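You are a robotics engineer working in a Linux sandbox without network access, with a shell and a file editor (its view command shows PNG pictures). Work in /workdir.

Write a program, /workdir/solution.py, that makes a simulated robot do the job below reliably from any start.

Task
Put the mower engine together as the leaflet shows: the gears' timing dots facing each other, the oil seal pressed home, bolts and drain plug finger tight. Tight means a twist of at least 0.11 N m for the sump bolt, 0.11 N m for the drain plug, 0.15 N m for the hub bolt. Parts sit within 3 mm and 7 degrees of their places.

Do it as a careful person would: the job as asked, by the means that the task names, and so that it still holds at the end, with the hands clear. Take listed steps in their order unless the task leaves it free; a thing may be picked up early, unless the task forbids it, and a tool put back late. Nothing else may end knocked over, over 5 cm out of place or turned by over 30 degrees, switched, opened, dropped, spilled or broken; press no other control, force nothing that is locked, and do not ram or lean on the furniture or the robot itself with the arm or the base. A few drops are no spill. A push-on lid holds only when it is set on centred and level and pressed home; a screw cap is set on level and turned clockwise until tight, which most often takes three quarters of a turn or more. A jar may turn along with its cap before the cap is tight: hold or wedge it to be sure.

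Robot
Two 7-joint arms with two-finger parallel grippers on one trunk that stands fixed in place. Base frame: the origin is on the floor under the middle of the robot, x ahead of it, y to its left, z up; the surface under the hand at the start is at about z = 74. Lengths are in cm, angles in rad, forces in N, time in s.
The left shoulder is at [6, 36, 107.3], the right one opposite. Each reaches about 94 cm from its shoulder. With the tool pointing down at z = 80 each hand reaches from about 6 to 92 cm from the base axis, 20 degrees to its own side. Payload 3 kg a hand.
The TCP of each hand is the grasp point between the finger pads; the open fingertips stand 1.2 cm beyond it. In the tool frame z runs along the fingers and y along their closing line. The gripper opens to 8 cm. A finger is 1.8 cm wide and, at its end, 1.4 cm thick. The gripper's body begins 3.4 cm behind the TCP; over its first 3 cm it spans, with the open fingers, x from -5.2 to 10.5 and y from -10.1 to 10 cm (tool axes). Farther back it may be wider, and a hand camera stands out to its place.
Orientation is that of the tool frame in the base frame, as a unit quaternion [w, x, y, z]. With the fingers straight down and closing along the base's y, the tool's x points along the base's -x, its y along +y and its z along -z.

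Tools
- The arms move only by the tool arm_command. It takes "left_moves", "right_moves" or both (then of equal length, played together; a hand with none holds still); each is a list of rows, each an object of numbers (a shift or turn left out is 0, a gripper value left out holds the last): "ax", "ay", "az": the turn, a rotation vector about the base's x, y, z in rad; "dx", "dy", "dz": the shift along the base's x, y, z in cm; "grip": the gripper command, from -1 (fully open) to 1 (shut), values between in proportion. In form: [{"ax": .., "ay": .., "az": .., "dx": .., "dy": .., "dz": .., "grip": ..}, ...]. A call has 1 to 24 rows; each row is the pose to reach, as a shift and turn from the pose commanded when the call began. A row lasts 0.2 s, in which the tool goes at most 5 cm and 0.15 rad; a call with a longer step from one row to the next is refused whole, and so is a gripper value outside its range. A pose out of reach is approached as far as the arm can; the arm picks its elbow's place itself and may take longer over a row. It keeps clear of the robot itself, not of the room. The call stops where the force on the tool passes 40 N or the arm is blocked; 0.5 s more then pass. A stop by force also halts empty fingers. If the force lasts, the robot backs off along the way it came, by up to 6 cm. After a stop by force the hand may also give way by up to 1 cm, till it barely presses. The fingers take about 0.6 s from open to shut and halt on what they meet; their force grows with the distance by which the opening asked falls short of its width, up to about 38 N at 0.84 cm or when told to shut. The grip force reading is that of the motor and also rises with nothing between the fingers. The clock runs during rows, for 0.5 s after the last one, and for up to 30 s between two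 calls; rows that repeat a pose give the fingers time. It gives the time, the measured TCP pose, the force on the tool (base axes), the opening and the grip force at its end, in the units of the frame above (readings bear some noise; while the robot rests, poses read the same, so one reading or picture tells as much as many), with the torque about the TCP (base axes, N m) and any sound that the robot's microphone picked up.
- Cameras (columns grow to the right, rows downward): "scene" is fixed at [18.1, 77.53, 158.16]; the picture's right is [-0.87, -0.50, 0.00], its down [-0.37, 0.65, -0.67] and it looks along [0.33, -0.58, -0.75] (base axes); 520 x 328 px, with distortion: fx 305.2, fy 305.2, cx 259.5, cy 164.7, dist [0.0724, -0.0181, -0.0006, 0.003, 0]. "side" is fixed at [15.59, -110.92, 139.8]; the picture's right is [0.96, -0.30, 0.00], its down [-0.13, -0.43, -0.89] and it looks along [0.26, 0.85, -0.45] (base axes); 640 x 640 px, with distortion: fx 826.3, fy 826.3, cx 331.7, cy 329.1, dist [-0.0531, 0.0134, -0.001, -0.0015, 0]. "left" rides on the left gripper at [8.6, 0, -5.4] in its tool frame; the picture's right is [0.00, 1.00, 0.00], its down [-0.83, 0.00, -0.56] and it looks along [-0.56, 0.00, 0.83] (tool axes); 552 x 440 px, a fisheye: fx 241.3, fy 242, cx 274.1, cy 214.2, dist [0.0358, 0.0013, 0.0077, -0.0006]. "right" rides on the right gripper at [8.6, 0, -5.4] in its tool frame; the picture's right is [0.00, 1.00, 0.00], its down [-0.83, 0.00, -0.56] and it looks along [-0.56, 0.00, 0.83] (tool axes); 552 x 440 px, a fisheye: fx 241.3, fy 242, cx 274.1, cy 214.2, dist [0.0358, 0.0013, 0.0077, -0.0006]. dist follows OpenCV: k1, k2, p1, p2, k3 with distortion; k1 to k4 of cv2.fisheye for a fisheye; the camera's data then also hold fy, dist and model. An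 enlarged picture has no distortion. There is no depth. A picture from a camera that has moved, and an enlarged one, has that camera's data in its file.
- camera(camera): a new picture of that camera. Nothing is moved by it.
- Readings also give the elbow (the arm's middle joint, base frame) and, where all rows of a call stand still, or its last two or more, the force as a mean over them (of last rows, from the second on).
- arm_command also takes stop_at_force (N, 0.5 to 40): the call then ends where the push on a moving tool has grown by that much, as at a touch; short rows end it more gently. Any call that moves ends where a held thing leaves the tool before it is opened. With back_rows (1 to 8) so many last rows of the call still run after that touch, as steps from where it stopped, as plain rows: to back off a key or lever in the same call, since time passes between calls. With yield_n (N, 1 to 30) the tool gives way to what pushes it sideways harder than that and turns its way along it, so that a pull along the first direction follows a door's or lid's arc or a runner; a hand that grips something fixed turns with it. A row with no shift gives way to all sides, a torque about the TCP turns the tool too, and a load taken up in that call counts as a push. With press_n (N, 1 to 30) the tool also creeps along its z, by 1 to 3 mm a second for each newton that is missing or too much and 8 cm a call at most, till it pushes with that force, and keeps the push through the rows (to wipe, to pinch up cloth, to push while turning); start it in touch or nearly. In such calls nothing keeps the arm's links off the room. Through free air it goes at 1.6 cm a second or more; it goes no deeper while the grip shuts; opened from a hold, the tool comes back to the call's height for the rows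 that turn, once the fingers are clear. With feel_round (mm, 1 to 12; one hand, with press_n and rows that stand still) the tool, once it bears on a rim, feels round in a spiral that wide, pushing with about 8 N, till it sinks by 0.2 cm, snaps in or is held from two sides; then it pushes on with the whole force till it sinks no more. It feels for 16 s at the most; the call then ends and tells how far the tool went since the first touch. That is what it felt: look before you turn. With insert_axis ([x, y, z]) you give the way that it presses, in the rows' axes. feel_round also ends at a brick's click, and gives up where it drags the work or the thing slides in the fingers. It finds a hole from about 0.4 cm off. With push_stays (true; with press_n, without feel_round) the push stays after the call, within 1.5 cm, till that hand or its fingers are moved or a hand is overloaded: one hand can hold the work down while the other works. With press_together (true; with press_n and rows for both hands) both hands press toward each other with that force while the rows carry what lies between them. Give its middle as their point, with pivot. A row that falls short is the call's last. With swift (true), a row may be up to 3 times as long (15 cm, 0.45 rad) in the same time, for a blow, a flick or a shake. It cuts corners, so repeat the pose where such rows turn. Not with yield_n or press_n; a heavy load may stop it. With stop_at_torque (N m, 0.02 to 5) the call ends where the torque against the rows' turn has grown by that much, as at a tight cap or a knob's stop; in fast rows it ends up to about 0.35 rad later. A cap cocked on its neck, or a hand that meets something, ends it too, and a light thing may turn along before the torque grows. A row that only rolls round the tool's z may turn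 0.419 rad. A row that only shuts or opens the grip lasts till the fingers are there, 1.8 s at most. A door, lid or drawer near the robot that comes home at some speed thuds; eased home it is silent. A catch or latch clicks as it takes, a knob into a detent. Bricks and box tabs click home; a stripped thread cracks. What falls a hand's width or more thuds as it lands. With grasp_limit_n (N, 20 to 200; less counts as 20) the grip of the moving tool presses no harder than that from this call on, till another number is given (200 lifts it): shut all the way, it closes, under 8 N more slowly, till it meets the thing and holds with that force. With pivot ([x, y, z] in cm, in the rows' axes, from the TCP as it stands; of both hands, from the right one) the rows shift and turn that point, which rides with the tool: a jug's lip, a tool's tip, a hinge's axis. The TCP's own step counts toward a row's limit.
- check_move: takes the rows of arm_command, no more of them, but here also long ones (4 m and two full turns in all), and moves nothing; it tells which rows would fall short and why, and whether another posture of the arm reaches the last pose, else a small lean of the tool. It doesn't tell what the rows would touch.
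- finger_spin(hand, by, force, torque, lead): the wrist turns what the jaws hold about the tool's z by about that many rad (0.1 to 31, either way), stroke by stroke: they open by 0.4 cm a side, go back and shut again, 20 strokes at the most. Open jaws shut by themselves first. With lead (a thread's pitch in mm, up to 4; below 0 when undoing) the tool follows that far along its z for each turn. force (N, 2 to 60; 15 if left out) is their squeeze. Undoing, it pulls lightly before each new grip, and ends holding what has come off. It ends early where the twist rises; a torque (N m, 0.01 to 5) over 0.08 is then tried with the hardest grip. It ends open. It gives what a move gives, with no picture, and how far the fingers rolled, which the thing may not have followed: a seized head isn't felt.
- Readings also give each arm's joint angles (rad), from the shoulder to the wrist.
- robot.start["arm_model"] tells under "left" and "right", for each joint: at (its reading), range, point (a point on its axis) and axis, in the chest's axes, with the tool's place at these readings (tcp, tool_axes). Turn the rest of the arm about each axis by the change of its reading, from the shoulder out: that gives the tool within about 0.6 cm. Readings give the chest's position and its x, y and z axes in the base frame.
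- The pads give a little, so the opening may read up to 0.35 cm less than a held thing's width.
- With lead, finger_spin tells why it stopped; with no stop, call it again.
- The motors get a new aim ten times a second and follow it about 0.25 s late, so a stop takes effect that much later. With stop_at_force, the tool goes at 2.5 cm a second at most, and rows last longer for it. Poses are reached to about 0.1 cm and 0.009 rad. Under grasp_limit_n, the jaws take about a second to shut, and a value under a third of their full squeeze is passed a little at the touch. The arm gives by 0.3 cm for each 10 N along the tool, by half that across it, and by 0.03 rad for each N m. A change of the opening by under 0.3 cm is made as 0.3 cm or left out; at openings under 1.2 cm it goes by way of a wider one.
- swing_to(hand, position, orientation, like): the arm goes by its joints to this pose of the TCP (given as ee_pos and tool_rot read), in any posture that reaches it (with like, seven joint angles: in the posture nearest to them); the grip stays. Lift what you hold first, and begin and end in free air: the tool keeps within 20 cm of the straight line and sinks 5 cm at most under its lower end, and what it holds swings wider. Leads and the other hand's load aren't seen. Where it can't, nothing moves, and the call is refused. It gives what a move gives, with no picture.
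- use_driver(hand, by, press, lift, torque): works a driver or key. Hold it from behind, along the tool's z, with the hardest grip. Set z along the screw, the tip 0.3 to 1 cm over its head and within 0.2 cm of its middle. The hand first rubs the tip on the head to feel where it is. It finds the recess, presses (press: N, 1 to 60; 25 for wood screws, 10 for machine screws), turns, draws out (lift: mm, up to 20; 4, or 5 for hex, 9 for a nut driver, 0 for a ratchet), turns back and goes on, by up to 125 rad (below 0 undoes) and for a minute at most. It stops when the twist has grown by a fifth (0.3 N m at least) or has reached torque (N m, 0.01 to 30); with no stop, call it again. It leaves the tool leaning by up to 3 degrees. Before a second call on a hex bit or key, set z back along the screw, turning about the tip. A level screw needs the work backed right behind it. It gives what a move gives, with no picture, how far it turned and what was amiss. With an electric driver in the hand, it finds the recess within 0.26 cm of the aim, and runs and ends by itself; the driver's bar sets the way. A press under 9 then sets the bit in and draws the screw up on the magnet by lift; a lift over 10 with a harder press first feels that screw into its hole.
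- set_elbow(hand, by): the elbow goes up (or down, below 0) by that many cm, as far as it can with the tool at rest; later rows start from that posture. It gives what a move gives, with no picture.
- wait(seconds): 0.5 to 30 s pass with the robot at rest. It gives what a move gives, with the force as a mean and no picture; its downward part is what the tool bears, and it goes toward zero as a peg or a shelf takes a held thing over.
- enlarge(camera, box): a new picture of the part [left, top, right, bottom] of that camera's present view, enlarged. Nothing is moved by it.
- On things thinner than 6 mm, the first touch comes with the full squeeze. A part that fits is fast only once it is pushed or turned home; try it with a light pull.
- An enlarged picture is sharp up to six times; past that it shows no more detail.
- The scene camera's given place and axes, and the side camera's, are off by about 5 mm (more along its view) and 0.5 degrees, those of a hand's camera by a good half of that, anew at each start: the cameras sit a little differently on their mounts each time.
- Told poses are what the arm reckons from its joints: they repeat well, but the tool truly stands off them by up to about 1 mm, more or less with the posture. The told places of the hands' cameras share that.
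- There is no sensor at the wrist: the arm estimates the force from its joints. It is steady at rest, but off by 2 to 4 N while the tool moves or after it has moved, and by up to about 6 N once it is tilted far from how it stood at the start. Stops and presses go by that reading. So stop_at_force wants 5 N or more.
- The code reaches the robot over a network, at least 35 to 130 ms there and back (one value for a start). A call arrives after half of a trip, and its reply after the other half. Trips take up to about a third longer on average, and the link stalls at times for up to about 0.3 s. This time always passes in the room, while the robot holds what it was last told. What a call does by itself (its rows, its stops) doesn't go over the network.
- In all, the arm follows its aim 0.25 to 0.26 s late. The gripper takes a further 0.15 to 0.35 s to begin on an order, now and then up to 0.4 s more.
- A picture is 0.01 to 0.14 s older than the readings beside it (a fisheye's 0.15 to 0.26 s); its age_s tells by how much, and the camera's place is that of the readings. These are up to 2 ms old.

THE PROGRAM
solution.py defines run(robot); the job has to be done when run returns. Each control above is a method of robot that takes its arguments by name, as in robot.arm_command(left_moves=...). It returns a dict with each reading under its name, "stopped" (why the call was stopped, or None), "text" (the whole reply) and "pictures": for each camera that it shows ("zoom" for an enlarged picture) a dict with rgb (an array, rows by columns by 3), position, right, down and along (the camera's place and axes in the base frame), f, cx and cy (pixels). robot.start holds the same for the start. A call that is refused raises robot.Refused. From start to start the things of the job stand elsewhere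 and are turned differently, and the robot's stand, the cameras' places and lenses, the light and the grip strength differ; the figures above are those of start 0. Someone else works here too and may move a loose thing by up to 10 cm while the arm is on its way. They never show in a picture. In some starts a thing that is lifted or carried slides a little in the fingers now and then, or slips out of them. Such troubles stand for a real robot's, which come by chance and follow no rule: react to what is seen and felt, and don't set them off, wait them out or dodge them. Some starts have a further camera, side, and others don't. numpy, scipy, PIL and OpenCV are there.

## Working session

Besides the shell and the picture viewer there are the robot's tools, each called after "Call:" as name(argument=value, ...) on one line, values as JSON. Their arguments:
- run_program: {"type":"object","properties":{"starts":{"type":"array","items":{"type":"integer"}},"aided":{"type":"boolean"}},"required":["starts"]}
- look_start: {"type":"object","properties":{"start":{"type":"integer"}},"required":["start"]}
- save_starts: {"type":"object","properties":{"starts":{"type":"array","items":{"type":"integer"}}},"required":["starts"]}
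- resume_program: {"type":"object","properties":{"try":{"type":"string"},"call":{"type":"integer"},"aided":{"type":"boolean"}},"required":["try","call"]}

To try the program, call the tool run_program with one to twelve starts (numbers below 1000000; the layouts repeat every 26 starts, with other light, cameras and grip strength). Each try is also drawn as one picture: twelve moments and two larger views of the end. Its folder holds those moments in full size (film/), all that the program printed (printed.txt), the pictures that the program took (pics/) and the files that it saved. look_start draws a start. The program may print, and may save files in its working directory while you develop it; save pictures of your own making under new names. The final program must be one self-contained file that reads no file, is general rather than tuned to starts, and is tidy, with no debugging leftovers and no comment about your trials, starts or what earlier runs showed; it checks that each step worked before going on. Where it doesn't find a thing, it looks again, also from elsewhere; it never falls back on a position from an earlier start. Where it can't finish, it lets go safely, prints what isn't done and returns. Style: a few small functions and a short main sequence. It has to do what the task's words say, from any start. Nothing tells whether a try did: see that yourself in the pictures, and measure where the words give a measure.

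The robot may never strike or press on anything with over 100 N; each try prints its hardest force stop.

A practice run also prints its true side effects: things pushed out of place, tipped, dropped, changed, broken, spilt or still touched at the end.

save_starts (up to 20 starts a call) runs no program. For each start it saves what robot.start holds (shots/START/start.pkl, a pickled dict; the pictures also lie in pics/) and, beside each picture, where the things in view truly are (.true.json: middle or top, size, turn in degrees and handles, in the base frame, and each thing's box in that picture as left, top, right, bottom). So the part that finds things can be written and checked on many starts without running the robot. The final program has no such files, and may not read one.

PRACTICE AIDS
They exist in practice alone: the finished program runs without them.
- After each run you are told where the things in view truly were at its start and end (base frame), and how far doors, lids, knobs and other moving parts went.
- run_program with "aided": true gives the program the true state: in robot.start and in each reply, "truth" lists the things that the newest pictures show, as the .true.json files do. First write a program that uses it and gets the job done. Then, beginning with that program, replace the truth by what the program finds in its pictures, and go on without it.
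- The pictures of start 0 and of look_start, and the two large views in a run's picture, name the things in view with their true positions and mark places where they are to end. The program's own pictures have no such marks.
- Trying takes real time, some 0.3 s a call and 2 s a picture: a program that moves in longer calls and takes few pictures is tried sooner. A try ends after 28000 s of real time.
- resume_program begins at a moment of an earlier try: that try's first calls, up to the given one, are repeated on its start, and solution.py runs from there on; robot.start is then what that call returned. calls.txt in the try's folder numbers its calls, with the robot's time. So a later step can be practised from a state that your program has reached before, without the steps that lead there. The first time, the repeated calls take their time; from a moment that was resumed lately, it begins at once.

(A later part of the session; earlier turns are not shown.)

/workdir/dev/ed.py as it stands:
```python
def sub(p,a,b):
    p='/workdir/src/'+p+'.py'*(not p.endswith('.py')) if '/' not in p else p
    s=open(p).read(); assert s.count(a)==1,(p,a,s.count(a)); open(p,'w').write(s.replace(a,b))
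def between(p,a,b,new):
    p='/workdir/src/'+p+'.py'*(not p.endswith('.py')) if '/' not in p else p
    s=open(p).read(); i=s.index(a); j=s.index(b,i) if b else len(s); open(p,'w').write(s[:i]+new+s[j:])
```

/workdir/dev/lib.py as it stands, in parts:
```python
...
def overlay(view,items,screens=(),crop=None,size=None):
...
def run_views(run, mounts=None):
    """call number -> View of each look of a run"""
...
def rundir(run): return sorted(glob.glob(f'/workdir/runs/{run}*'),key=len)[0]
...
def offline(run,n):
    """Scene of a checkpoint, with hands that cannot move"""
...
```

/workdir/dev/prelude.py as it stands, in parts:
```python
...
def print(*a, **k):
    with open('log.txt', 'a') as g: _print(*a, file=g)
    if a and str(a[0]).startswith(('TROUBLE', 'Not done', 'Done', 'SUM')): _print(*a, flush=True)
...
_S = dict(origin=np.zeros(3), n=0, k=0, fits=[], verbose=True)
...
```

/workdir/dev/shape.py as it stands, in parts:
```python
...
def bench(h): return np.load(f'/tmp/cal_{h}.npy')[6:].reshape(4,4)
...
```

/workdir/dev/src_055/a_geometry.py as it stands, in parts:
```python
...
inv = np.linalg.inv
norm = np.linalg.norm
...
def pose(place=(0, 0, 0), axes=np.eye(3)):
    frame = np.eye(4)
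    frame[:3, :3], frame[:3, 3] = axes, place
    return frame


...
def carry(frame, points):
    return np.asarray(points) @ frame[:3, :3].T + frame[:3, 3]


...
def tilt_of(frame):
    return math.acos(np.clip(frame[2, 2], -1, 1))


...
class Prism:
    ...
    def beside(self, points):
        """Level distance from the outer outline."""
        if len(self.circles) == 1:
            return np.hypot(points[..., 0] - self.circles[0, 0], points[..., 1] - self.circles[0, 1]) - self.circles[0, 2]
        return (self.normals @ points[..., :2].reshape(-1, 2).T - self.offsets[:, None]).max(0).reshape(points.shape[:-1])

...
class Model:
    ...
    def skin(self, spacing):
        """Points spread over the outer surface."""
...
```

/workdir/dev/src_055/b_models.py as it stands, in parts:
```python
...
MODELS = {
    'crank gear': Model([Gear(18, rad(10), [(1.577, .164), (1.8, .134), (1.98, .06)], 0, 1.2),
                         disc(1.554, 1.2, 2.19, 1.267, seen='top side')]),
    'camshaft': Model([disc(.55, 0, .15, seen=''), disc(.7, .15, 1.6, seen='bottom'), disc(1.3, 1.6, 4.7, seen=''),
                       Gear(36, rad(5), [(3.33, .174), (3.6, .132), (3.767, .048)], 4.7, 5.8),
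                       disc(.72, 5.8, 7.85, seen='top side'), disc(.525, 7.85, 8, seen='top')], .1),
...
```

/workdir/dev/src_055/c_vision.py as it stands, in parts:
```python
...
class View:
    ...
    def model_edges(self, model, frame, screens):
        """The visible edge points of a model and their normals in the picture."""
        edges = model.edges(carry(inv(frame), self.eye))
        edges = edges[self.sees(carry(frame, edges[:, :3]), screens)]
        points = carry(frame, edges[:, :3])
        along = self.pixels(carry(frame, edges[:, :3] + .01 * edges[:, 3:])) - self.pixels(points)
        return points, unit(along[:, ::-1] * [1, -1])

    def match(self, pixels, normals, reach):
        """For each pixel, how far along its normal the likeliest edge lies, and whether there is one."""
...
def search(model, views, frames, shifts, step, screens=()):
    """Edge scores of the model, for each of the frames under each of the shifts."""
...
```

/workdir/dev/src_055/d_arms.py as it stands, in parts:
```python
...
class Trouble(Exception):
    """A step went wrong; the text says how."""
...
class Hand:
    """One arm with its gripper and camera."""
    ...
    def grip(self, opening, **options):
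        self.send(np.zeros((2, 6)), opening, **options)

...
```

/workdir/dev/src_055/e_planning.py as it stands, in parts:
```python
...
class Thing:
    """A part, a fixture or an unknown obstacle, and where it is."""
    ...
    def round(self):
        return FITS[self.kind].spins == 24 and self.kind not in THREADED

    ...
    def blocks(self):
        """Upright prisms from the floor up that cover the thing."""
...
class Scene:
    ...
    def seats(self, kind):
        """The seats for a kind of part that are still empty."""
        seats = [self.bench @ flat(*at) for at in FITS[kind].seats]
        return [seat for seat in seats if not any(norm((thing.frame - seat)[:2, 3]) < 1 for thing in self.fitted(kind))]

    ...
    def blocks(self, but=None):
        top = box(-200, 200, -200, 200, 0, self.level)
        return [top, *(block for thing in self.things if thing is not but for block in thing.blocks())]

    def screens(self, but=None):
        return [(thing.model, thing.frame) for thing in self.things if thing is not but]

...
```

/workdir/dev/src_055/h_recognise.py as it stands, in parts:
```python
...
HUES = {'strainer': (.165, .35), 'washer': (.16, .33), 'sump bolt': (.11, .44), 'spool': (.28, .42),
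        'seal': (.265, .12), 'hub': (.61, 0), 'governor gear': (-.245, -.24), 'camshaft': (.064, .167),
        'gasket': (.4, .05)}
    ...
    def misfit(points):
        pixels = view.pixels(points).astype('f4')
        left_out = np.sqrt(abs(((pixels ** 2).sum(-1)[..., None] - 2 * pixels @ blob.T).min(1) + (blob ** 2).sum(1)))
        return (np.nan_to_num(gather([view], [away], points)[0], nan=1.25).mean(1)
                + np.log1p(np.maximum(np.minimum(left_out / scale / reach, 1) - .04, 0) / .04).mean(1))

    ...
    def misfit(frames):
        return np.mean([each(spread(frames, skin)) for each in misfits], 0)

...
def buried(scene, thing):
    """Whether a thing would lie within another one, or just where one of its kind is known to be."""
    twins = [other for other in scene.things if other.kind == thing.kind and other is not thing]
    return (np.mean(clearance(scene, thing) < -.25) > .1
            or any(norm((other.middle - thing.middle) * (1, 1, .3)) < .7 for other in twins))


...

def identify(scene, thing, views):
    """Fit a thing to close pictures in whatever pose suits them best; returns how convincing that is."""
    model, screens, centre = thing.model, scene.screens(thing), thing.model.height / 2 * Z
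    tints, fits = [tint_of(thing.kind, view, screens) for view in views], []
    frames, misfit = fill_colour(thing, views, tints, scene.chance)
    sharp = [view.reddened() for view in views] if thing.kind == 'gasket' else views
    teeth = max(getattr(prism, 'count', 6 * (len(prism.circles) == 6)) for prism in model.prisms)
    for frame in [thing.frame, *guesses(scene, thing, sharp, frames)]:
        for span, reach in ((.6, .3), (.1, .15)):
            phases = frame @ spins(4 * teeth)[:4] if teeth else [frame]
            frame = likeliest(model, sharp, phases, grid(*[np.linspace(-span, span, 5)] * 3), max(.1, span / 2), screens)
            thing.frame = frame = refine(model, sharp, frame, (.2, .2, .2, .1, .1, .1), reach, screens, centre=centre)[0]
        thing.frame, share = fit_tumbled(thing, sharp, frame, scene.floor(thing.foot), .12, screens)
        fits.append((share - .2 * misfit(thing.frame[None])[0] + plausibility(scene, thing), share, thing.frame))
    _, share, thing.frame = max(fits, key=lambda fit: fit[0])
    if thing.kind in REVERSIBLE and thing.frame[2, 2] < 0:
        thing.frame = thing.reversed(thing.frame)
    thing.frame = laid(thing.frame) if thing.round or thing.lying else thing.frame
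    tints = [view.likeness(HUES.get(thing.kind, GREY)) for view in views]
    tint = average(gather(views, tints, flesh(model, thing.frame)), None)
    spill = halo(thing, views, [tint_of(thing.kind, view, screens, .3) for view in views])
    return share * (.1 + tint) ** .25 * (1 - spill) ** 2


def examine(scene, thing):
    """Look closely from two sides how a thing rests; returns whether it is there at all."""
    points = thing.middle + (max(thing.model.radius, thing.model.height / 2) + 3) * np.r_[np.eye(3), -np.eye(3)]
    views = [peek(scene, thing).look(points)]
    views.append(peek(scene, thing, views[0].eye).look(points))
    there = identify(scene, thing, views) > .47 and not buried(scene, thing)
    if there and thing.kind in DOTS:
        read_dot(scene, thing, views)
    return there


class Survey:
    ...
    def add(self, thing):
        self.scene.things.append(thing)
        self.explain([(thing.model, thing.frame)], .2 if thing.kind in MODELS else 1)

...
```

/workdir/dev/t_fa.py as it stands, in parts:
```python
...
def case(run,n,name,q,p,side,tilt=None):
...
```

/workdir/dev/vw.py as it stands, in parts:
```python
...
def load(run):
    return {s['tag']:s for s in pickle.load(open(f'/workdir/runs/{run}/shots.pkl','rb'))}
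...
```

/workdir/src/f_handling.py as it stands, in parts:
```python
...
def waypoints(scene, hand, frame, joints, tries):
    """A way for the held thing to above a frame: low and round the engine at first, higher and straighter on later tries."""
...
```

View /tmp/m.png

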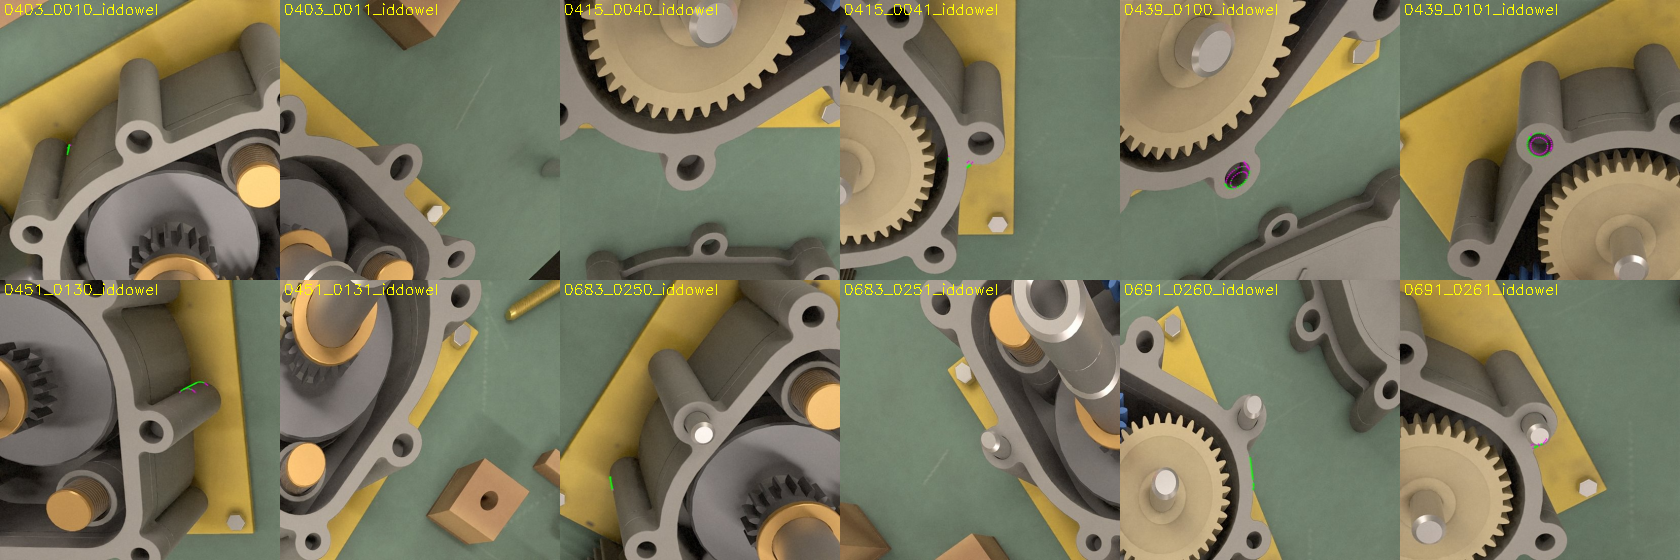

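```bash
cd /workdir && ls runs | awk -F_ '{print $1}' | uniq -c | tr '\n' ' '; for r in runs/04[789]_start*; do echo -n "${r#runs/}:$(grep -c EXAMINE $r/log.txt):$(ls $r/pics 2>/dev/null| wc -l) "; done; echo; grep -h EXAMINE runs/051_start*/log.txt | cut -c1-120
```

```text
      1 002       1 003       1 004       1 005       1 006       1 007       1 008       1 009       1 010       1 011       1 012       1 013       1 014       1 015       1 016       1 017       1 018       1 019       1 020       1 021       1 022       1 023       1 024       1 025       1 026       1 027       1 028       1 029       1 030       1 031       1 032       4 033       2 034      11 035       3 036       2 037       4 038       4 039       4 040       1 041       1 042       4 043       6 044      12 045       7 046       7 047       7 048       7 049       1 050       7 051       1 052       1 053       1 054       7 055       1 056       1 057 047_start13:4:0 047_start14:5:0 047_start15:39:0 047_start16:4:0 047_start17:3:0 047_start18:13:0 047_start19:12:0 048_start20:1:0 048_start21:0:0 048_start22:1:0 048_start23:0:0 048_start24:0:0 048_start25:0:0 048_start43:13:0 049_start39:7:0 049_start40:60:0 049_start41:0:0 049_start42:1:0 049_start44:5:0 049_start45:3:0 049_start59:24:0 
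EXAMINE 568 gasket@[1.4, -2.0, 8.1] -> gasket@[-0.2, -0.0, 8.9] score 0.81 halo 0.04 
EXAMINE 653 gasket@[-1.8, 1.7, 9.2] -> gasket@[-0.6, -0.0, 8.9] score 0.82 halo 0.03 
EXAMINE 731 gasket@[-1.5, -2.5, 8.1] -> gasket@[-1.0, 0.0, 8.0] score 0.81 halo 0.03 buried
EXAMINE 790 gasket@[-1.3, -2.4, 8.1] -> gasket@[-1.0, 0.1, 8.1] score 0.83 halo 0.05 
EXAMINE 811 gasket@[-1.2, -2.5, 8.2] -> gasket@[-0.1, 0.3, 0.7] score 0.23 halo 0.20 buried
EXAMINE 873 gasket@[-1.7, -2.4, 8.2] -> gasket@[-1.1, 0.0, 8.1] score 0.82 halo 0.04 
EXAMINE 895 gasket@[-1.2, -2.6, 8.1] -> gasket@[-1.6, -0.0, 8.5] score 0.80 halo 0.05 
EXAMINE 1659 hub bolt@[-5.5, 12.6, 1.5]/74 -> hub bolt@[-4.5, 10.7, 1.5]/74 score 0.74 halo 0.00 
EXAMINE 1160 seal@[1.8, 31.8, 0.4] -> seal@[1.8, 31.8, 0.4] score 0.95 halo 0.00 
EXAMINE 1190 seal@[-13.1, -39.5, 0.4] -> seal@[-13.1, -39.5, 0.5] score 0.72 halo 0.00 
EXAMINE 137 crank gear@[-12.4, 7.8, 1.1] -> crank gear@[-12.3, 7.9, 1.1] score 0.83 halo 0.02 
EXAMINE 334 spool@[24.0, -34.0, 0.8] -> spool@[23.2, -30.4, 0.7]/106 score 0.71 halo 0.01 
EXAMINE 365 spool@[24.2, -34.3, 0.7] -> spool@[24.2, -34.2, 0.7] score 0.74 halo 0.01 
EXAMINE 497 dowel@[-11.6, -24.0, 1.2] -> dowel@[-11.4, -24.1, 1.2] score 0.72 halo 0.03 
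EXAMINE 535 sump bolt@[-4.1, -12.4, 0.6]/84 -> sump bolt@[-4.3, -12.3, 0.6]/84 score 0.73 halo 0.04 
EXAMINE 1229 hub@[0.0, 0.0, 15.2] -> hub@[3.3, -5.1, 21.1]/54 score 0.21 halo 0.00 
EXAMINE 1237 hub@[34.6, 31.6, 1.8] -> hub@[36.5, 30.7, 1.6] score 0.72 halo 0.00 
EXAMINE 314 spool@[11.5, 15.7, 0.8] -> spool@[11.5, 15.7, 0.8] score 0.79 halo 0.01 
EXAMINE 416 dowel@[1.1, -8.9, 1.8] -> dowel@[0.3, -7.6, 1.1]/90 score 0.84 halo 0.01 
EXAMINE 438 dowel@[1.8, -9.5, 1.0]/86 -> dowel@[-2.1, -11.7, 0.5]/90 score 0.66 halo 0.03 
EXAMINE 460 dowel@[-4.3, -12.8, 0.5]/90 -> dowel@[-3.7, -12.1, 0.5]/90 score 0.62 halo 0.03 
EXAMINE 482 dowel@[-6.2, -12.5, 0.5]/90 -> dowel@[-6.0, -12.3, 0.5]/90 score 0.64 halo 0.02 
EXAMINE 545 dowel@[-8.0, 18.2, 1.5] -> dowel@[-7.9, 18.2, 1.2] score 0.77 halo 0.02 
EXAMINE 846 sump bolt@[9.5, 7.9, 0.9]/93 -> sump bolt@[9.3, 8.9, 0.9]/92 score 0.66 halo 0.04 
EXAMINE 868 sump bolt@[11.1, 10.9, 1.0]/93 -> sump bolt@[9.5, 9.3, 0.9]/92 score 0.62 halo 0.03 
EXAMINE 923 sump bolt@[11.1, 11.4, 0.9]/92 -> sump bolt@[10.4, 11.9, 1.0]/92 score 0.76 halo 0.04 
```

```bash
cd /workdir && dev/e <<'EOF'
from ed import *
sub('h_recognise','''def identify(scene, thing, views):''','''def exposure(thing, views, screens):
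    """The share of a thing's edges that nothing hides in the pictures."""
    edges = sum(len(thing.model.edges(carry(inv(thing.frame), view.eye))) for view in views)
    return sum(len(view.model_edges(thing.model, thing.frame, screens)[0]) for view in views) / edges


def identify(scene, thing, views):''')
sub('h_recognise','''        fits.append((share - .2 * misfit(''','''        share *= min(1, exposure(thing, views, screens) / .4)
        fits.append((share - .2 * misfit(''')
EOF
cat > dev/t_id3.py <<'EOF'
from dry import *
jobs=[]
for p in sorted(glob.glob('/workdir/runs/05[17]_start*/log.txt')+glob.glob('/workdir/runs/05[89]_start*/log.txt')+glob.glob('/workdir/runs/06*_start*/log.txt')):
    run=p.split('/')[-2]
    for m in re.finditer(r'EXAMINE (\d+) (.*?)@(\[.*?\])(/\d+)? -> .*?@(\[.*?\])(/\d+)? score (\S+)',open(p).read()):
        if re.search(sys.argv[2],f'{run} {m[2]} {m[1]}'): jobs.append((run,int(m[1]),m[2],np.array(eval(m[3])),np.array(eval(m[5])),m[6] or '',m[7]))
last=None
for run,n,kind,lead,old,ot,sc in jobs[int(sys.argv[1])::2]:
    if run!=last: V=run_views(run); last=run
    ns=sorted(int(q[-8:-4]) for q in glob.glob(rundir(run)+'/state_*'))
    scene=offline('051_start57',394) if run.startswith('057') else offline(run,min([k for k in ns if k>=n] or ns[-1:]))
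    o=scene.bench[:3,3]
    scene.things=[t for t in scene.things if not (t.kind==kind and (norm(t.middle-o-old)<1.5 or kind in ('gasket','hub')))]
    t=Thing(kind,pose(o+lead-MODELS[kind].height/2*Z)); vs=[V[c] for c in [c for c in V if c<=n][-2:]]
    s=identify(scene,t,vs)
    print(run[:3],run[9:],n,kind,f'was {old}{ot} {sc} now {(t.middle-o).round(1)}/{np.degrees(tilt_of(t.frame)):.0f} {s:.2f} exp {exposure(t,vs,scene.screens(t)):.2f}','buried'*bool(buried(scene,t)),flush=True)
    cv2.imwrite(f'/tmp/id_{run[:3]}_{run[9:]}_{n:04d}.png',np.hstack([cv2.resize(overlay(v,[(t.model,t.frame)],scene.screens(t)),(400,400),interpolation=cv2.INTER_AREA) for v in vs])[...,::-1])
EOF
cat > dev/two <<'EOF'
#!/bin/sh
s=$1; shift
/workdir/dev/r $s 0 "$@" > /tmp/c0.log 2>&1 & /workdir/dev/r $s 1 "$@" > /tmp/c1.log 2>&1; wait; sort /tmp/c0.log /tmp/c1.log
EOF
chmod +x dev/two; rm -f /tmp/id_*; dev/two dev/t_id3.py 'dowel|bolt|hub|spool|seal|crank'
```

```text
051 52 1659 hub bolt was [-4.5 10.7  1.5]/74 0.74 now [-4.5 10.7  1.5]/74 0.74 exp 0.79 
051 53 1160 seal was [ 1.8 31.8  0.4] 0.95 now [ 1.8 31.8  0.4]/0 0.95 exp 1.00 
051 55 1190 seal was [-13.1 -39.5   0.5] 0.72 now [-13.1 -39.5   0.5]/0 0.76 exp 1.00 
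051 57 137 crank gear was [-12.3   7.9   1.1] 0.83 now [-12.3   7.9   1.1]/0 0.82 exp 1.00 
051 57 334 spool was [ 23.2 -30.4   0.7]/106 0.71 now [ 23.2 -30.4   0.8]/108 0.58 exp 1.00 
051 57 365 spool was [ 24.2 -34.2   0.7] 0.74 now [ 24.2 -34.2   0.7]/0 0.73 exp 1.00 
051 57 497 dowel was [-11.4 -24.1   1.2] 0.72 now [-11.4 -24.1   1.2]/0 0.72 exp 1.00 
051 64 535 sump bolt was [ -4.3 -12.3   0.6]/84 0.73 now [ -4.3 -12.3   0.6]/83 0.73 exp 1.00 
051 66 1229 hub was [ 3.3 -5.1 21.1]/54 0.21 now [ 7.2 -3.2  9.1]/68 0.17 exp 0.53 
051 66 1237 hub was [36.5 30.7  1.6] 0.72 now [36.5 30.7  1.6]/0 0.72 exp 1.00 
051 85 314 spool was [11.5 15.7  0.8] 0.79 now [11.5 15.7  0.8]/0 0.78 exp 1.00 
051 85 416 dowel was [ 0.3 -7.6  1.1]/90 0.84 now [ 0.3 -7.6  1.1]/90 0.84 exp 0.57 
051 85 438 dowel was [ -2.1 -11.7   0.5]/90 0.66 now [ -2.1 -11.7   0.5]/90 0.68 exp 1.00 
051 85 460 dowel was [ -3.7 -12.1   0.5]/90 0.62 now [ -3.7 -12.1   0.5]/90 0.63 exp 1.00 
051 85 482 dowel was [ -6.  -12.3   0.5]/90 0.64 now [ -6.  -12.3   0.5]/90 0.64 exp 1.00 
051 85 545 dowel was [-7.9 18.2  1.2] 0.77 now [-7.9 18.2  1.2]/0 0.77 exp 1.00 
051 85 846 sump bolt was [9.3 8.9 0.9]/92 0.66 now [9.3 8.9 0.9]/92 0.66 exp 1.00 
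051 85 868 sump bolt was [9.5 9.3 0.9]/92 0.62 now [9.6 9.3 0.6]/83 0.54 exp 0.80 
051 85 923 sump bolt was [10.4 11.9  1. ]/92 0.76 now [10.4 11.9  1. ]/92 0.75 exp 1.00 
057 57 403 dowel was [ 2.7 -3.9  1.1]/90 0.72 now [-1.7 -6.3  7.1]/13 0.56 exp 0.55 
057 57 415 dowel was [ 0.7 10.2  6.4]/33 0.92 now [-1.  10.   8.5]/90 0.39 exp 0.99 
057 57 427 dowel was [-1.5 -5.6  1.1]/90 0.69 now [-0.9 -5.7  1.8]/0 0.56 exp 0.32 buried
057 57 439 dowel was [-0.8 10.8  7.2]/14 0.49 now [-0.8 10.8  7.2]/14 0.49 exp 0.56 
057 57 451 dowel was [-1.3 -6.3  1.8] 0.80 now [-1.5 -5.2  6.7]/67 0.53 exp 0.28 
057 57 464 dowel was [0.1 9.6 1.1]/90 0.80 now [-0.5 10.5  1.1]/90 0.47 exp 0.33 buried
057 57 569 dowel was [-12.1  64.6   0.5]/90 0.09 now [-12.8  64.7   0.5]/90 0.08 exp 1.00 
057 57 577 dowel was [14.6 64.5  1.4] 0.32 now [14.5 64.8  0.5]/90 0.58 exp 0.33 buried
057 57 585 dowel was [-12.3  64.1   0.5]/90 0.19 now [-12.3  64.4   0.5]/90 0.10 exp 1.00 
057 57 594 dowel was [ -9.7 -24.1   0.6]/90 0.80 now [ -9.7 -24.1   0.6]/90 0.80 exp 1.00 
057 57 633 dowel was [ 18.1 -42.    1.2] 0.71 now [ 18.1 -42.    1.2]/0 0.71 exp 1.00 
057 57 675 dowel was [-1.9 -6.3  8.1] 0.86 now [-1.9 -6.3  8.1]/0 0.86 exp 0.76 
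057 57 683 dowel was [ 4.4 -4.5  1.1]/90 0.68 now [-1.9 -6.3  8.1]/2 0.76 exp 0.77 
057 57 691 dowel was [ 1.  10.7  5.4]/30 0.84 now [-0.8 11.   8.1]/0 0.80 exp 0.76 
057 57 699 dowel was [-0.9 11.   8. ] 0.77 now [-0.9 11.   8. ]/1 0.76 exp 0.75 
```

```bash
cd /workdir && dev/e <<'EOF'
from ed import *
sub('h_recognise','''exposure(thing, views, screens) / .4)''','''exposure(thing, views, screens) / (.4 if thing.kind in HUES else .72))''')
EOF
dev/two dev/t_id3.py '057.*dowel (4|577|6[789])|dowel 416'; grep -h EXAMINE runs/047_start15/log.txt runs/049_start59/log.txt runs/047_start19/log.txt runs/047_start18/log.txt| awk '{for(i=1;i<=NF;i++) if($i=="score" && $(i+1)>.47) print}' | grep -v buried | cut -c9-120 | head -50
```

```text
051 85 416 dowel was [ 0.3 -7.6  1.1]/90 0.84 now [ 0.3 -7.6  1.1]/90 0.74 exp 0.74 
057 57 403 dowel was [ 2.7 -3.9  1.1]/90 0.72 now [-1.7 -6.3  7.1]/13 0.42 exp 0.55 
057 57 415 dowel was [ 0.7 10.2  6.4]/33 0.92 now [-1.  10.   8.5]/90 0.39 exp 0.99 
057 57 427 dowel was [-1.5 -5.6  1.1]/90 0.69 now [-0.9 -5.7  1.8]/0 0.31 exp 0.32 buried
057 57 439 dowel was [-0.8 10.8  7.2]/14 0.49 now [-0.3 10.8  8.1]/61 0.45 exp 0.83 
057 57 451 dowel was [-1.3 -6.3  1.8] 0.80 now [-1.5 -5.2  6.7]/67 0.29 exp 0.28 
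057 57 464 dowel was [0.1 9.6 1.1]/90 0.80 now [-0.8 10.4  7.7]/65 0.43 exp 0.71 
057 57 577 dowel was [14.6 64.5  1.4] 0.32 now [14.5 64.8  0.5]/90 0.32 exp 0.33 buried
057 57 675 dowel was [-1.9 -6.3  8.1] 0.86 now [-1.9 -6.3  8.1]/0 0.86 exp 0.76 
057 57 683 dowel was [ 4.4 -4.5  1.1]/90 0.68 now [-1.9 -6.3  8.1]/2 0.76 exp 0.77 
057 57 691 dowel was [ 1.  10.7  5.4]/30 0.84 now [-0.8 11.   8.1]/0 0.80 exp 0.76 
057 57 699 dowel was [-0.9 11.   8. ] 0.77 now [-0.9 11.   8. ]/1 0.76 exp 0.75 
286 washer@[-9.4, -15.5, 0.2] -> washer@[-9.3, -14.8, 0.8]/24 score 0.57 halo 0.10 
376 washer@[-2.5, 38.4, 0.1] -> washer@[-4.2, 38.8, 0.1] score 0.70 halo 0.02 
499 dowel@[-2.2, -13.3, 0.5]/90 -> dowel@[-2.3, -13.1, 0.5]/90 score 0.76 halo 0.02 
507 dowel@[-6.5, -18.2, 0.5]/90 -> dowel@[-6.4, -18.1, 0.5]/90 score 0.75 halo 0.05 
526 dowel@[-2.0, -16.2, 0.5]/90 -> dowel@[-2.5, -16.3, 0.5]/90 score 0.75 halo 0.03 
555 dowel@[-4.2, -13.8, 0.5]/90 -> dowel@[-4.6, -13.9, 0.5]/90 score 0.78 halo 0.03 
577 dowel@[-7.3, -12.8, 0.5]/90 -> dowel@[-8.5, -13.2, 0.5]/90 score 0.62 halo 0.04 
598 dowel@[-11.1, -11.8, 0.5]/90 -> dowel@[-12.9, -12.1, 0.5]/90 score 0.82 halo 0.02 
620 dowel@[-12.2, -9.2, 0.5]/90 -> dowel@[-12.1, -9.1, 0.5]/90 score 0.67 halo 0.02 
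644 dowel@[-12.8, -12.0, 0.5]/90 -> dowel@[-12.7, -11.8, 0.5]/90 score 0.78 halo 0.03 
665 dowel@[-14.2, -9.3, 0.5]/90 -> dowel@[-14.1, -9.5, 0.5]/90 score 0.84 halo 0.02 
687 dowel@[-12.5, -12.1, 0.5]/90 -> dowel@[-11.9, -11.8, 0.5]/90 score 0.71 halo 0.03 
709 dowel@[-8.9, -11.9, 0.5]/90 -> dowel@[-7.9, -12.3, 0.5]/90 score 0.72 halo 0.03 
753 dowel@[14.1, 63.7, 1.2] -> dowel@[14.4, 64.5, 1.2] score 0.50 halo 0.30 
901 dowel@[-6.3, -18.2, 0.5]/90 -> dowel@[-6.4, -18.1, 0.5]/90 score 0.78 halo 0.04 
922 dowel@[-5.0, -13.2, 0.5]/90 -> dowel@[-4.9, -13.8, 0.5]/90 score 0.74 halo 0.03 
944 dowel@[-9.3, -18.8, 0.5]/90 -> dowel@[-9.3, -19.4, 0.5]/90 score 0.76 halo 0.03 
965 dowel@[-3.9, -11.0, 0.5]/90 -> dowel@[-3.6, -11.4, 0.5]/90 score 0.74 halo 0.02 
986 dowel@[-9.2, -22.4, 0.5]/90 -> dowel@[-8.9, -22.9, 0.5]/90 score 0.69 halo 0.03 
1008 dowel@[-9.8, -25.9, 0.5]/90 -> dowel@[-9.7, -25.7, 0.5]/90 score 0.70 halo 0.03 
1029 dowel@[-9.8, -28.7, 0.5]/90 -> dowel@[-8.9, -29.0, 0.5]/90 score 0.63 halo 0.03 
1050 dowel@[-9.2, -32.1, 0.5]/90 -> dowel@[-8.9, -33.0, 0.5]/90 score 0.66 halo 0.05 
1071 dowel@[-9.3, -30.1, 0.5]/90 -> dowel@[-8.9, -29.1, 0.5]/90 score 0.68 halo 0.04 
1106 dowel@[6.0, 22.0, 1.5] -> dowel@[5.9, 22.0, 1.2] score 0.80 halo 0.02 
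1174 dowel@[-6.5, -12.3, 0.5]/90 -> dowel@[-3.8, -12.3, 0.5]/90 score 0.72 halo 0.03 
1195 dowel@[-3.6, -15.3, 0.5]/90 -> dowel@[-3.9, -15.7, 0.5]/90 score 0.81 halo 0.03 
1219 dowel@[-2.5, -13.3, 0.6]/89 -> dowel@[-2.4, -13.8, 0.5]/90 score 0.70 halo 0.02 
1260 dowel@[-2.4, -13.9, 0.5]/90 -> dowel@[-2.5, -13.7, 0.5]/90 score 0.82 halo 0.02 
1281 dowel@[-2.3, -16.8, 0.5]/90 -> dowel@[-2.5, -16.9, 0.5]/90 score 0.69 halo 0.03 
1304 dowel@[-0.2, -18.7, 0.5]/90 -> dowel@[-0.0, -19.0, 0.5]/90 score 0.58 halo 0.02 
1326 dowel@[2.7, -17.7, 0.5]/90 -> dowel@[2.9, -18.6, 0.5]/90 score 0.72 halo 0.04 
1348 dowel@[1.1, -21.0, 0.5]/90 -> dowel@[2.8, -19.9, 0.5]/90 score 0.65 halo 0.04 
1395 dowel@[2.6, -19.9, 0.5]/90 -> dowel@[2.7, -19.9, 0.5]/90 score 0.72 halo 0.03 
1437 dowel@[13.9, 64.5, 1.2] -> dowel@[13.8, 64.4, 1.2] score 0.51 halo 0.31 
1511 dowel@[2.8, -20.2, 0.5]/90 -> dowel@[2.7, -20.0, 0.5]/90 score 0.62 halo 0.04 
1552 dowel@[2.9, -20.2, 0.5]/90 -> dowel@[2.7, -19.9, 0.5]/90 score 0.62 halo 0.04 
1602 dowel@[3.0, -20.1, 0.5]/90 -> dowel@[2.7, -19.9, 0.5]/90 score 0.62 halo 0.04 
345 spool@[10.4, 16.4, 0.6] -> spool@[10.4, 16.4, 0.7] score 0.72 halo 0.01 
443 dowel@[1.3, -8.8, 1.8] -> dowel@[-0.3, -6.8, 1.8] score 0.91 halo 0.00 
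516 dowel@[-0.3, -6.8, 1.8] -> dowel@[-0.3, -6.8, 1.8] score 0.74 halo 0.00 
542 dowel@[0.9, -9.1, 1.8] -> dowel@[-0.3, -6.8, 1.8] score 0.91 halo 0.00 
564 dowel@[1.2, -8.9, 1.8] -> dowel@[2.9, -7.4, 0.2]/89 score 0.61 halo 0.00 
586 dowel@[3.3, -9.9, 0.2]/89 -> dowel@[-0.3, -6.8, 1.8] score 0.90 halo 0.00 
608 dowel@[0.4, -9.3, 1.8] -> dowel@[0.2, -9.3, 0.8]/71 score 0.79 halo 0.03 
665 dowel@[-12.0, 19.9, 1.2] -> dowel@[-12.0, 19.9, 1.2] score 0.72 halo 0.02 
729 dowel@[-9.9, 16.8, 0.5]/90 -> dowel@[-9.7, 17.0, 0.5]/90 score 0.64 halo 0.02 
759 dowel@[-12.0, 19.9, 1.4] -> dowel@[-12.0, 20.0, 1.2] score 0.73 halo 0.02 
973 sump bolt@[-12.0, 22.0, 0.6]/84 -> sump bolt@[-12.0, 22.1, 0.7]/83 score 0.54 halo 0.04 
982 sump bolt@[8.8, 5.5, 0.7]/83 -> sump bolt@[8.8, 5.5, 0.9]/94 score 0.60 halo 0.06 
1111 sump bolt@[8.8, 5.4, 0.7]/83 -> sump bolt@[8.8, 5.3, 0.3]/86 score 0.56 halo 0.05 
```

```bash
cd /workdir && grep -h EXAMINE runs/04[3-9]_start*/log.txt runs/05*_start*/log.txt | grep -v buried | python3 -c "
import sys,re,collections
d=collections.defaultdict(list)
for l in sys.stdin:
    m=re.match(r'EXAMINE \d+ (.*?)@.* -> .*@(\[.*\])(\S*) score (\S+) halo (\S+)',l)
    if m and .44<float(m[4])<.6: d[m[1]].append(f'{m[4]}h{m[5][1:]}'+m[2].replace(' ','')+m[3])
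for k,v in d.items(): print(k,' '.join(sorted(v)))
"; cat dev/full.py; cat dev/build.py
```

```text
hub bolt 0.59h.02[20.7,-0.6,0.9]/74
washer 0.57h.10[-9.3,-14.8,0.8]/24 0.58h.07[11.4,-6.3,0.1]
dowel 0.49h.02[-0.8,10.8,7.2]/14 0.50h.30[14.4,64.5,1.2] 0.51h.31[13.8,64.4,1.2] 0.58h.02[-0.0,-19.0,0.5]/90
camshaft 0.47h.07[28.0,44.1,3.9]/90 0.58h.07[19.6,33.5,2.7]/56
spool 0.47h.02[18.6,-5.5,0.8]/108 0.52h.01[18.6,-5.5,0.8]/108 0.53h.03[19.1,-12.0,0.8]/108 0.56h.01[18.5,-9.0,0.8]/108
sump bolt 0.45h.00[-3.3,9.8,1.2]/84 0.46h.00[-6.5,8.3,2.5]/173 0.46h.00[0.8,-6.9,3.2]/180 0.46h.04[2.2,-8.3,0.7]/79 0.48h.07[8.8,5.1,0.7]/84 0.49h.00[3.6,-6.4,3.2]/180 0.50h.00[-6.4,8.1,2.2]/175 0.50h.04[2.0,-8.8,1.6]/59 0.51h.04[8.1,-5.7,0.4]/90 0.51h.12[-9.1,-32.8,0.6]/83 0.52h.06[8.9,5.4,0.6]/84 0.52h.08[-10.0,-33.8,0.6]/83 0.53h.04[-12.1,-43.0,0.7]/84 0.53h.06[8.9,5.3,0.6]/84 0.54h.04[-12.0,22.1,0.7]/83 0.55h.00[-6.8,6.8,2.3]/179 0.56h.00[4.7,8.0,3.2] 0.56h.05[8.8,5.3,0.3]/86 0.56h.05[8.9,5.3,0.5]/87 0.56h.11[-9.2,-36.0,0.4]/84 0.58h.04[8.7,5.4,0.5]/91

"""build.py [experiment.py ...]: solution.py = src (+ prelude + experiment files)"""
import sys,glob
s=''.join(open(f).read() for f in sorted(glob.glob('/workdir/src/[a-z]_*.py')))
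if len(sys.argv)>1: s+=open('/workdir/dev/prelude.py').read()+''.join('\n'+open('/workdir/dev/'+f).read() for f in sys.argv[1:])
compile(s,'solution.py','exec'); open('/workdir/solution.py','w').write(s); print(len(s.split('\n')),'lines')
```

```bash
cd /workdir && dev/e <<'EOF'
from ed import *
sub('h_recognise','''(.4 if thing.kind in HUES else .72))''','''(.5 if thing.kind in HUES else .72))''')
sub('h_recognise','''identify(scene, thing, views) > .47 and''','''identify(scene, thing, views) > (.47 if thing.kind in HUES else .53) and''')
EOF
cat > dev/drops.py <<'EOF'
# dev only: let parts go on the way, to practise finding and taking them up again; no tightening
_rng = np.random.default_rng(); _D = dict(scene=None, at=None, seen=set())
_ferry, _glide = ferry, Hand.glide
def ferry(scene, hand, frame, joints):
    kind = hand.load.kind; key = (kind, len(scene.seats(kind))); _D['scene'], _D['at'] = scene, None
    to_seat = norm((frame - scene.bench)[:2, 3]) < 13
    if to_seat and key not in _D['seen'] and time.time() - _D.setdefault('t0', time.time()) < 2400:
        _D['seen'].add(key)
        if _rng.random() < (.3 if kind == 'sump bolt' else .65):
            _D['at'] = _rng.integers(0, max(1, len(waypoints(scene, hand, frame, joints, 0)[0]) - 2))
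    try: return _ferry(scene, hand, frame, joints)
    finally: _D['at'] = None
def _g(hand, goal, joints):
    scene = _D['scene']
    if hand.load and _D['at'] is not None:
        _D['at'] -= 1
        nxt = carry(goal @ inv(hand.grasp), hand.load.model.skin(.8))
        if _D['at'] < 0 or next(scene.case.blocks()).beside(nxt).min() < 1.5:
            print('DROP', hand.load.kind, np.round((hand.tool @ inv(hand.grasp))[:3, 3] - _S['origin'], 1))
            hand.grip(min(8, hand.opening + .8)); hand.grip(hand.opening); hand.aim, hand.origin = hand.tool, None
            raise Trouble(f'DROPPED {hand.load.kind}')
    return _glide(hand, goal, joints)
Hand.glide = _g
def tighten(scene, bolt): pass
ATTEMPTS = 6
EOF
python3 dev/build.py drops.py
```

```text
2588 lines
```

Call:
run_program(starts=[104,116,124], aided=true)

```text
start 104: the program ran to its end; ended at 3948 s after 1768 calls; force stops 0; side effects: none; picture: runs/058_start104/film.png
truly, at the start (base frame, cm): crank gear middle [74.5, 35.2, 75.1], turned -44.0 degrees; camshaft middle [45.2, 25.8, 78.0], turned 4.0 degrees; governor gear middle [70.9, 15.3, 75.1], turned 104.0 degrees; governor spool middle [64.6, 13.4, 74.7], turned 79.0 degrees; oil strainer middle [42.7, -25.3, 75.5], turned -86.0 degrees; thrust washer middle [39.5, -18.5, 75.5], turned -90.0 degrees; dowel pin middle [75.2, -19.2, 75.2], turned -74.0 degrees; dowel pin middle [38.4, -10.7, 75.2], turned 82.0 degrees; sump gasket middle [61.1, -23.8, 75.3], turned -90.0 degrees; sump cover middle [46.2, 45.4, 76.6], turned -100.0 degrees; drive pulley middle [73.2, 25.1, 74.9], turned 44.0 degrees; drive hub middle [55.8, 26.8, 75.6], turned -152.0 degrees; oil seal middle [70.3, -2.4, 74.4], turned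 -92.0 degrees; sump bolt middle [35.9, -24.1, 74.6], turned -108.0 degrees; sump bolt middle [35.1, -35.5, 74.6], turned -31.0 degrees; sump bolt middle [40.7, -7.6, 74.7], turned 27.0 degrees
truly, at the end (base frame, cm): crank gear middle [53.0, 2.8, 82.1], turned -90.0 degrees; camshaft middle [53.0, 8.2, 80.4], turned -89.0 degrees; oil strainer middle [47.6, 0.4, 81.3], turned 87.0 degrees; thrust washer middle [53.0, 2.9, 83.3], turned -141.0 degrees; dowel pin middle [52.1, 13.9, 82.0], turned -119.0 degrees; dowel pin middle [51.1, -3.5, 82.0], turned 45.0 degrees; sump gasket middle [51.4, 5.2, 82.1], turned -90.0 degrees; sump cover middle [51.4, 5.2, 84.8], turned -90.0 degrees; drive pulley middle [53.0, 2.8, 88.8], turned -1.0 degrees; drive hub middle [53.0, 2.8, 91.3], turned -166.0 degrees; oil seal middle [53.0, 2.9, 87.3], turned -23.0 degrees; sump bolt middle [46.7, 10.7, 84.3], turned 171.0 degrees; sump bolt middle [57.3, -2.0, 84.3], turned -87.0 degrees; sump bolt middle [45.0, -2.1, 84.3], turned 48.0 degrees; sump bolt middle [57.5, 11.8, 84.3], turned 17.0 degrees; drain plug middle [50.0, 8.6, 86.5], turned -90.0 degrees
Done: the engine is together.
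SUM t3948 1768 calls cpu 814 ['DROPPED camshaft.', 'DROPPED strainer.', 'DROPPED governor gear.', 'DROPPED washer.', 'the washer does not keep still.', 'DROPPED dowel.', 'DROPPED dowel.', 'DROPPED gasket.']

start 116: the program ran to its end; ended at 3901 s after 1787 calls; force stops 0; side effects: none; picture: runs/058_start116/film.png
truly, at the start (base frame, cm): crank gear middle [73.9, 17.9, 75.1], turned 36.0 degrees; camshaft middle [72.0, 34.0, 78.4], turned -140.0 degrees; governor gear middle [73.2, 57.4, 75.1], turned -92.0 degrees; governor spool middle [73.4, 46.0, 74.7], turned 30.0 degrees; oil strainer middle [45.8, -24.0, 75.5], turned -73.0 degrees; thrust washer middle [49.5, -18.5, 75.5], turned -90.0 degrees; dowel pin middle [49.7, 0.0, 75.2], turned 122.0 degrees; dowel pin middle [45.5, -19.8, 75.2], turned -107.0 degrees; sump gasket middle [71.1, -23.8, 75.3], turned -90.0 degrees; sump cover middle [53.2, 25.5, 76.6], turned -108.0 degrees; drive pulley middle [85.1, 42.8, 74.9], turned -53.0 degrees; drive hub middle [91.7, 33.4, 75.6], turned 155.0 degrees; oil seal middle [46.2, 9.9, 74.4], turned -52.0 degrees; sump bolt middle [48.4, -10.8, 74.6], turned 85.0 degrees; sump bolt middle [77.7, -8.2, 74.7], turned -32.0 degrees; sump bolt middle [46.9, -40.7, 74.6], turned -153.0 degrees
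truly, at the end (base frame, cm): crank gear middle [63.0, 2.8, 82.1], turned -90.0 degrees; camshaft middle [63.0, 8.2, 80.4], turned -90.0 degrees; governor gear middle [57.9, 6.9, 82.1], turned -71.0 degrees; governor spool middle [58.0, 6.9, 83.8], turned 101.0 degrees; oil strainer middle [57.6, 0.4, 81.3], turned 16.0 degrees; thrust washer middle [63.0, 2.9, 83.3], turned 112.0 degrees; dowel pin middle [61.0, -3.5, 82.0], turned 135.0 degrees; dowel pin middle [62.1, 13.9, 82.0], turned -103.0 degrees; sump gasket middle [61.4, 5.2, 82.1], turned -90.0 degrees; sump cover middle [61.4, 5.2, 84.8], turned -90.0 degrees; drive pulley middle [63.0, 2.8, 88.8], turned -38.0 degrees; drive hub middle [63.0, 2.9, 91.3], turned 129.0 degrees; oil seal middle [63.0, 2.9, 87.3], turned 32.0 degrees; sump bolt middle [67.5, 11.8, 84.3], turned -152.0 degrees; sump bolt middle [55.0, -2.1, 84.3], turned -56.0 degrees; sump bolt middle [67.3, -2.0, 84.3], turned -60.0 degrees
Done: the engine is together.
SUM t3901 1786 calls cpu 916 ['DROPPED crank gear.', 'DROPPED governor gear.', 'DROPPED washer.', 'the washer slipped out.', 'the washer slipped out.', 'DROPPED spool.', 'DROPPED dowel.', 'DROPPED dowel.', 'DROPPED cover.', 'the sump bolt slipped out.', 'no hand gets at the sump bolt.']

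start 124: the program ran to its end; ended at 1596 s after 647 calls; force stops 0; side effects: none; picture: runs/058_start124/film.png
truly, at the start (base frame, cm): crank gear middle [89.8, 27.5, 75.1], turned -103.0 degrees; camshaft middle [65.4, 11.7, 78.0], turned 36.0 degrees; governor gear middle [77.1, 21.8, 75.1], turned -3.0 degrees; governor spool middle [75.7, 7.8, 74.7], turned -85.0 degrees; oil strainer middle [43.3, -1.1, 75.5], turned -58.0 degrees; thrust washer middle [44.5, -23.5, 75.5], turned -90.0 degrees; dowel pin middle [48.6, 1.7, 75.8], turned -135.0 degrees; dowel pin middle [66.9, -14.9, 75.2], turned 72.0 degrees; sump gasket middle [66.1, -28.8, 75.3], turned -90.0 degrees; sump cover middle [56.6, 36.6, 76.6], turned -109.0 degrees; drive pulley middle [53.8, 16.6, 74.9], turned 34.0 degrees; drive hub middle [75.3, -8.2, 75.6], turned 12.0 degrees; oil seal middle [42.4, -44.2, 74.4], turned 178.0 degrees; sump bolt middle [71.8, 0.5, 74.7], turned -96.0 degrees; sump bolt middle [44.3, -15.5, 74.6], turned -72.0 degrees; sump bolt middle [53.4, -20.1, 74.6], turned 121.0 degrees
truly, at the end (base frame, cm): crank gear middle [58.0, -2.2, 82.1], turned -89.0 degrees; camshaft middle [77.9, 44.1, 77.8], turned -179.0 degrees; governor gear middle [77.1, 21.8, 75.1], turned -3.0 degrees; governor spool middle [75.7, 7.8, 74.7], turned -85.0 degrees; oil strainer middle [43.3, -1.1, 75.5], turned -58.0 degrees; thrust washer middle [44.5, -23.5, 75.5], turned -90.0 degrees; dowel pin middle [48.6, 1.7, 75.8], turned -135.0 degrees; dowel pin middle [66.9, -14.9, 75.2], turned 72.0 degrees; sump gasket middle [66.1, -28.8, 75.3], turned -90.0 degrees; sump cover middle [56.6, 36.6, 76.6], turned -109.0 degrees; drive pulley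 middle [53.8, 16.6, 74.9], turned 34.0 degrees; drive hub middle [75.3, -8.2, 75.6], turned 12.0 degrees; oil seal middle [42.4, -44.2, 74.4], turned 178.0 degrees; sump bolt middle [71.8, 0.5, 74.7], turned -96.0 degrees; sump bolt middle [44.3, -15.5, 74.6], turned -72.0 degrees; sump bolt middle [53.4, -20.1, 74.6], turned 121.0 degrees
Not done: camshaft, strainer, governor gear, washer, spool, dowel, gasket, cover, sump bolt, drain plug, seal, pulley, hub, hub bolt (the camshaft is not in sight).
SUM t1595 645 calls cpu 667 ['DROPPED crank gear.', 'the camshaft is not where it was.', 'the camshaft is not where it was put.', 'the camshaft is not in sight.', 'the camshaft is not in sight.', 'the camshaft is not in sight.', 'the camshaft is not in sight.']
```

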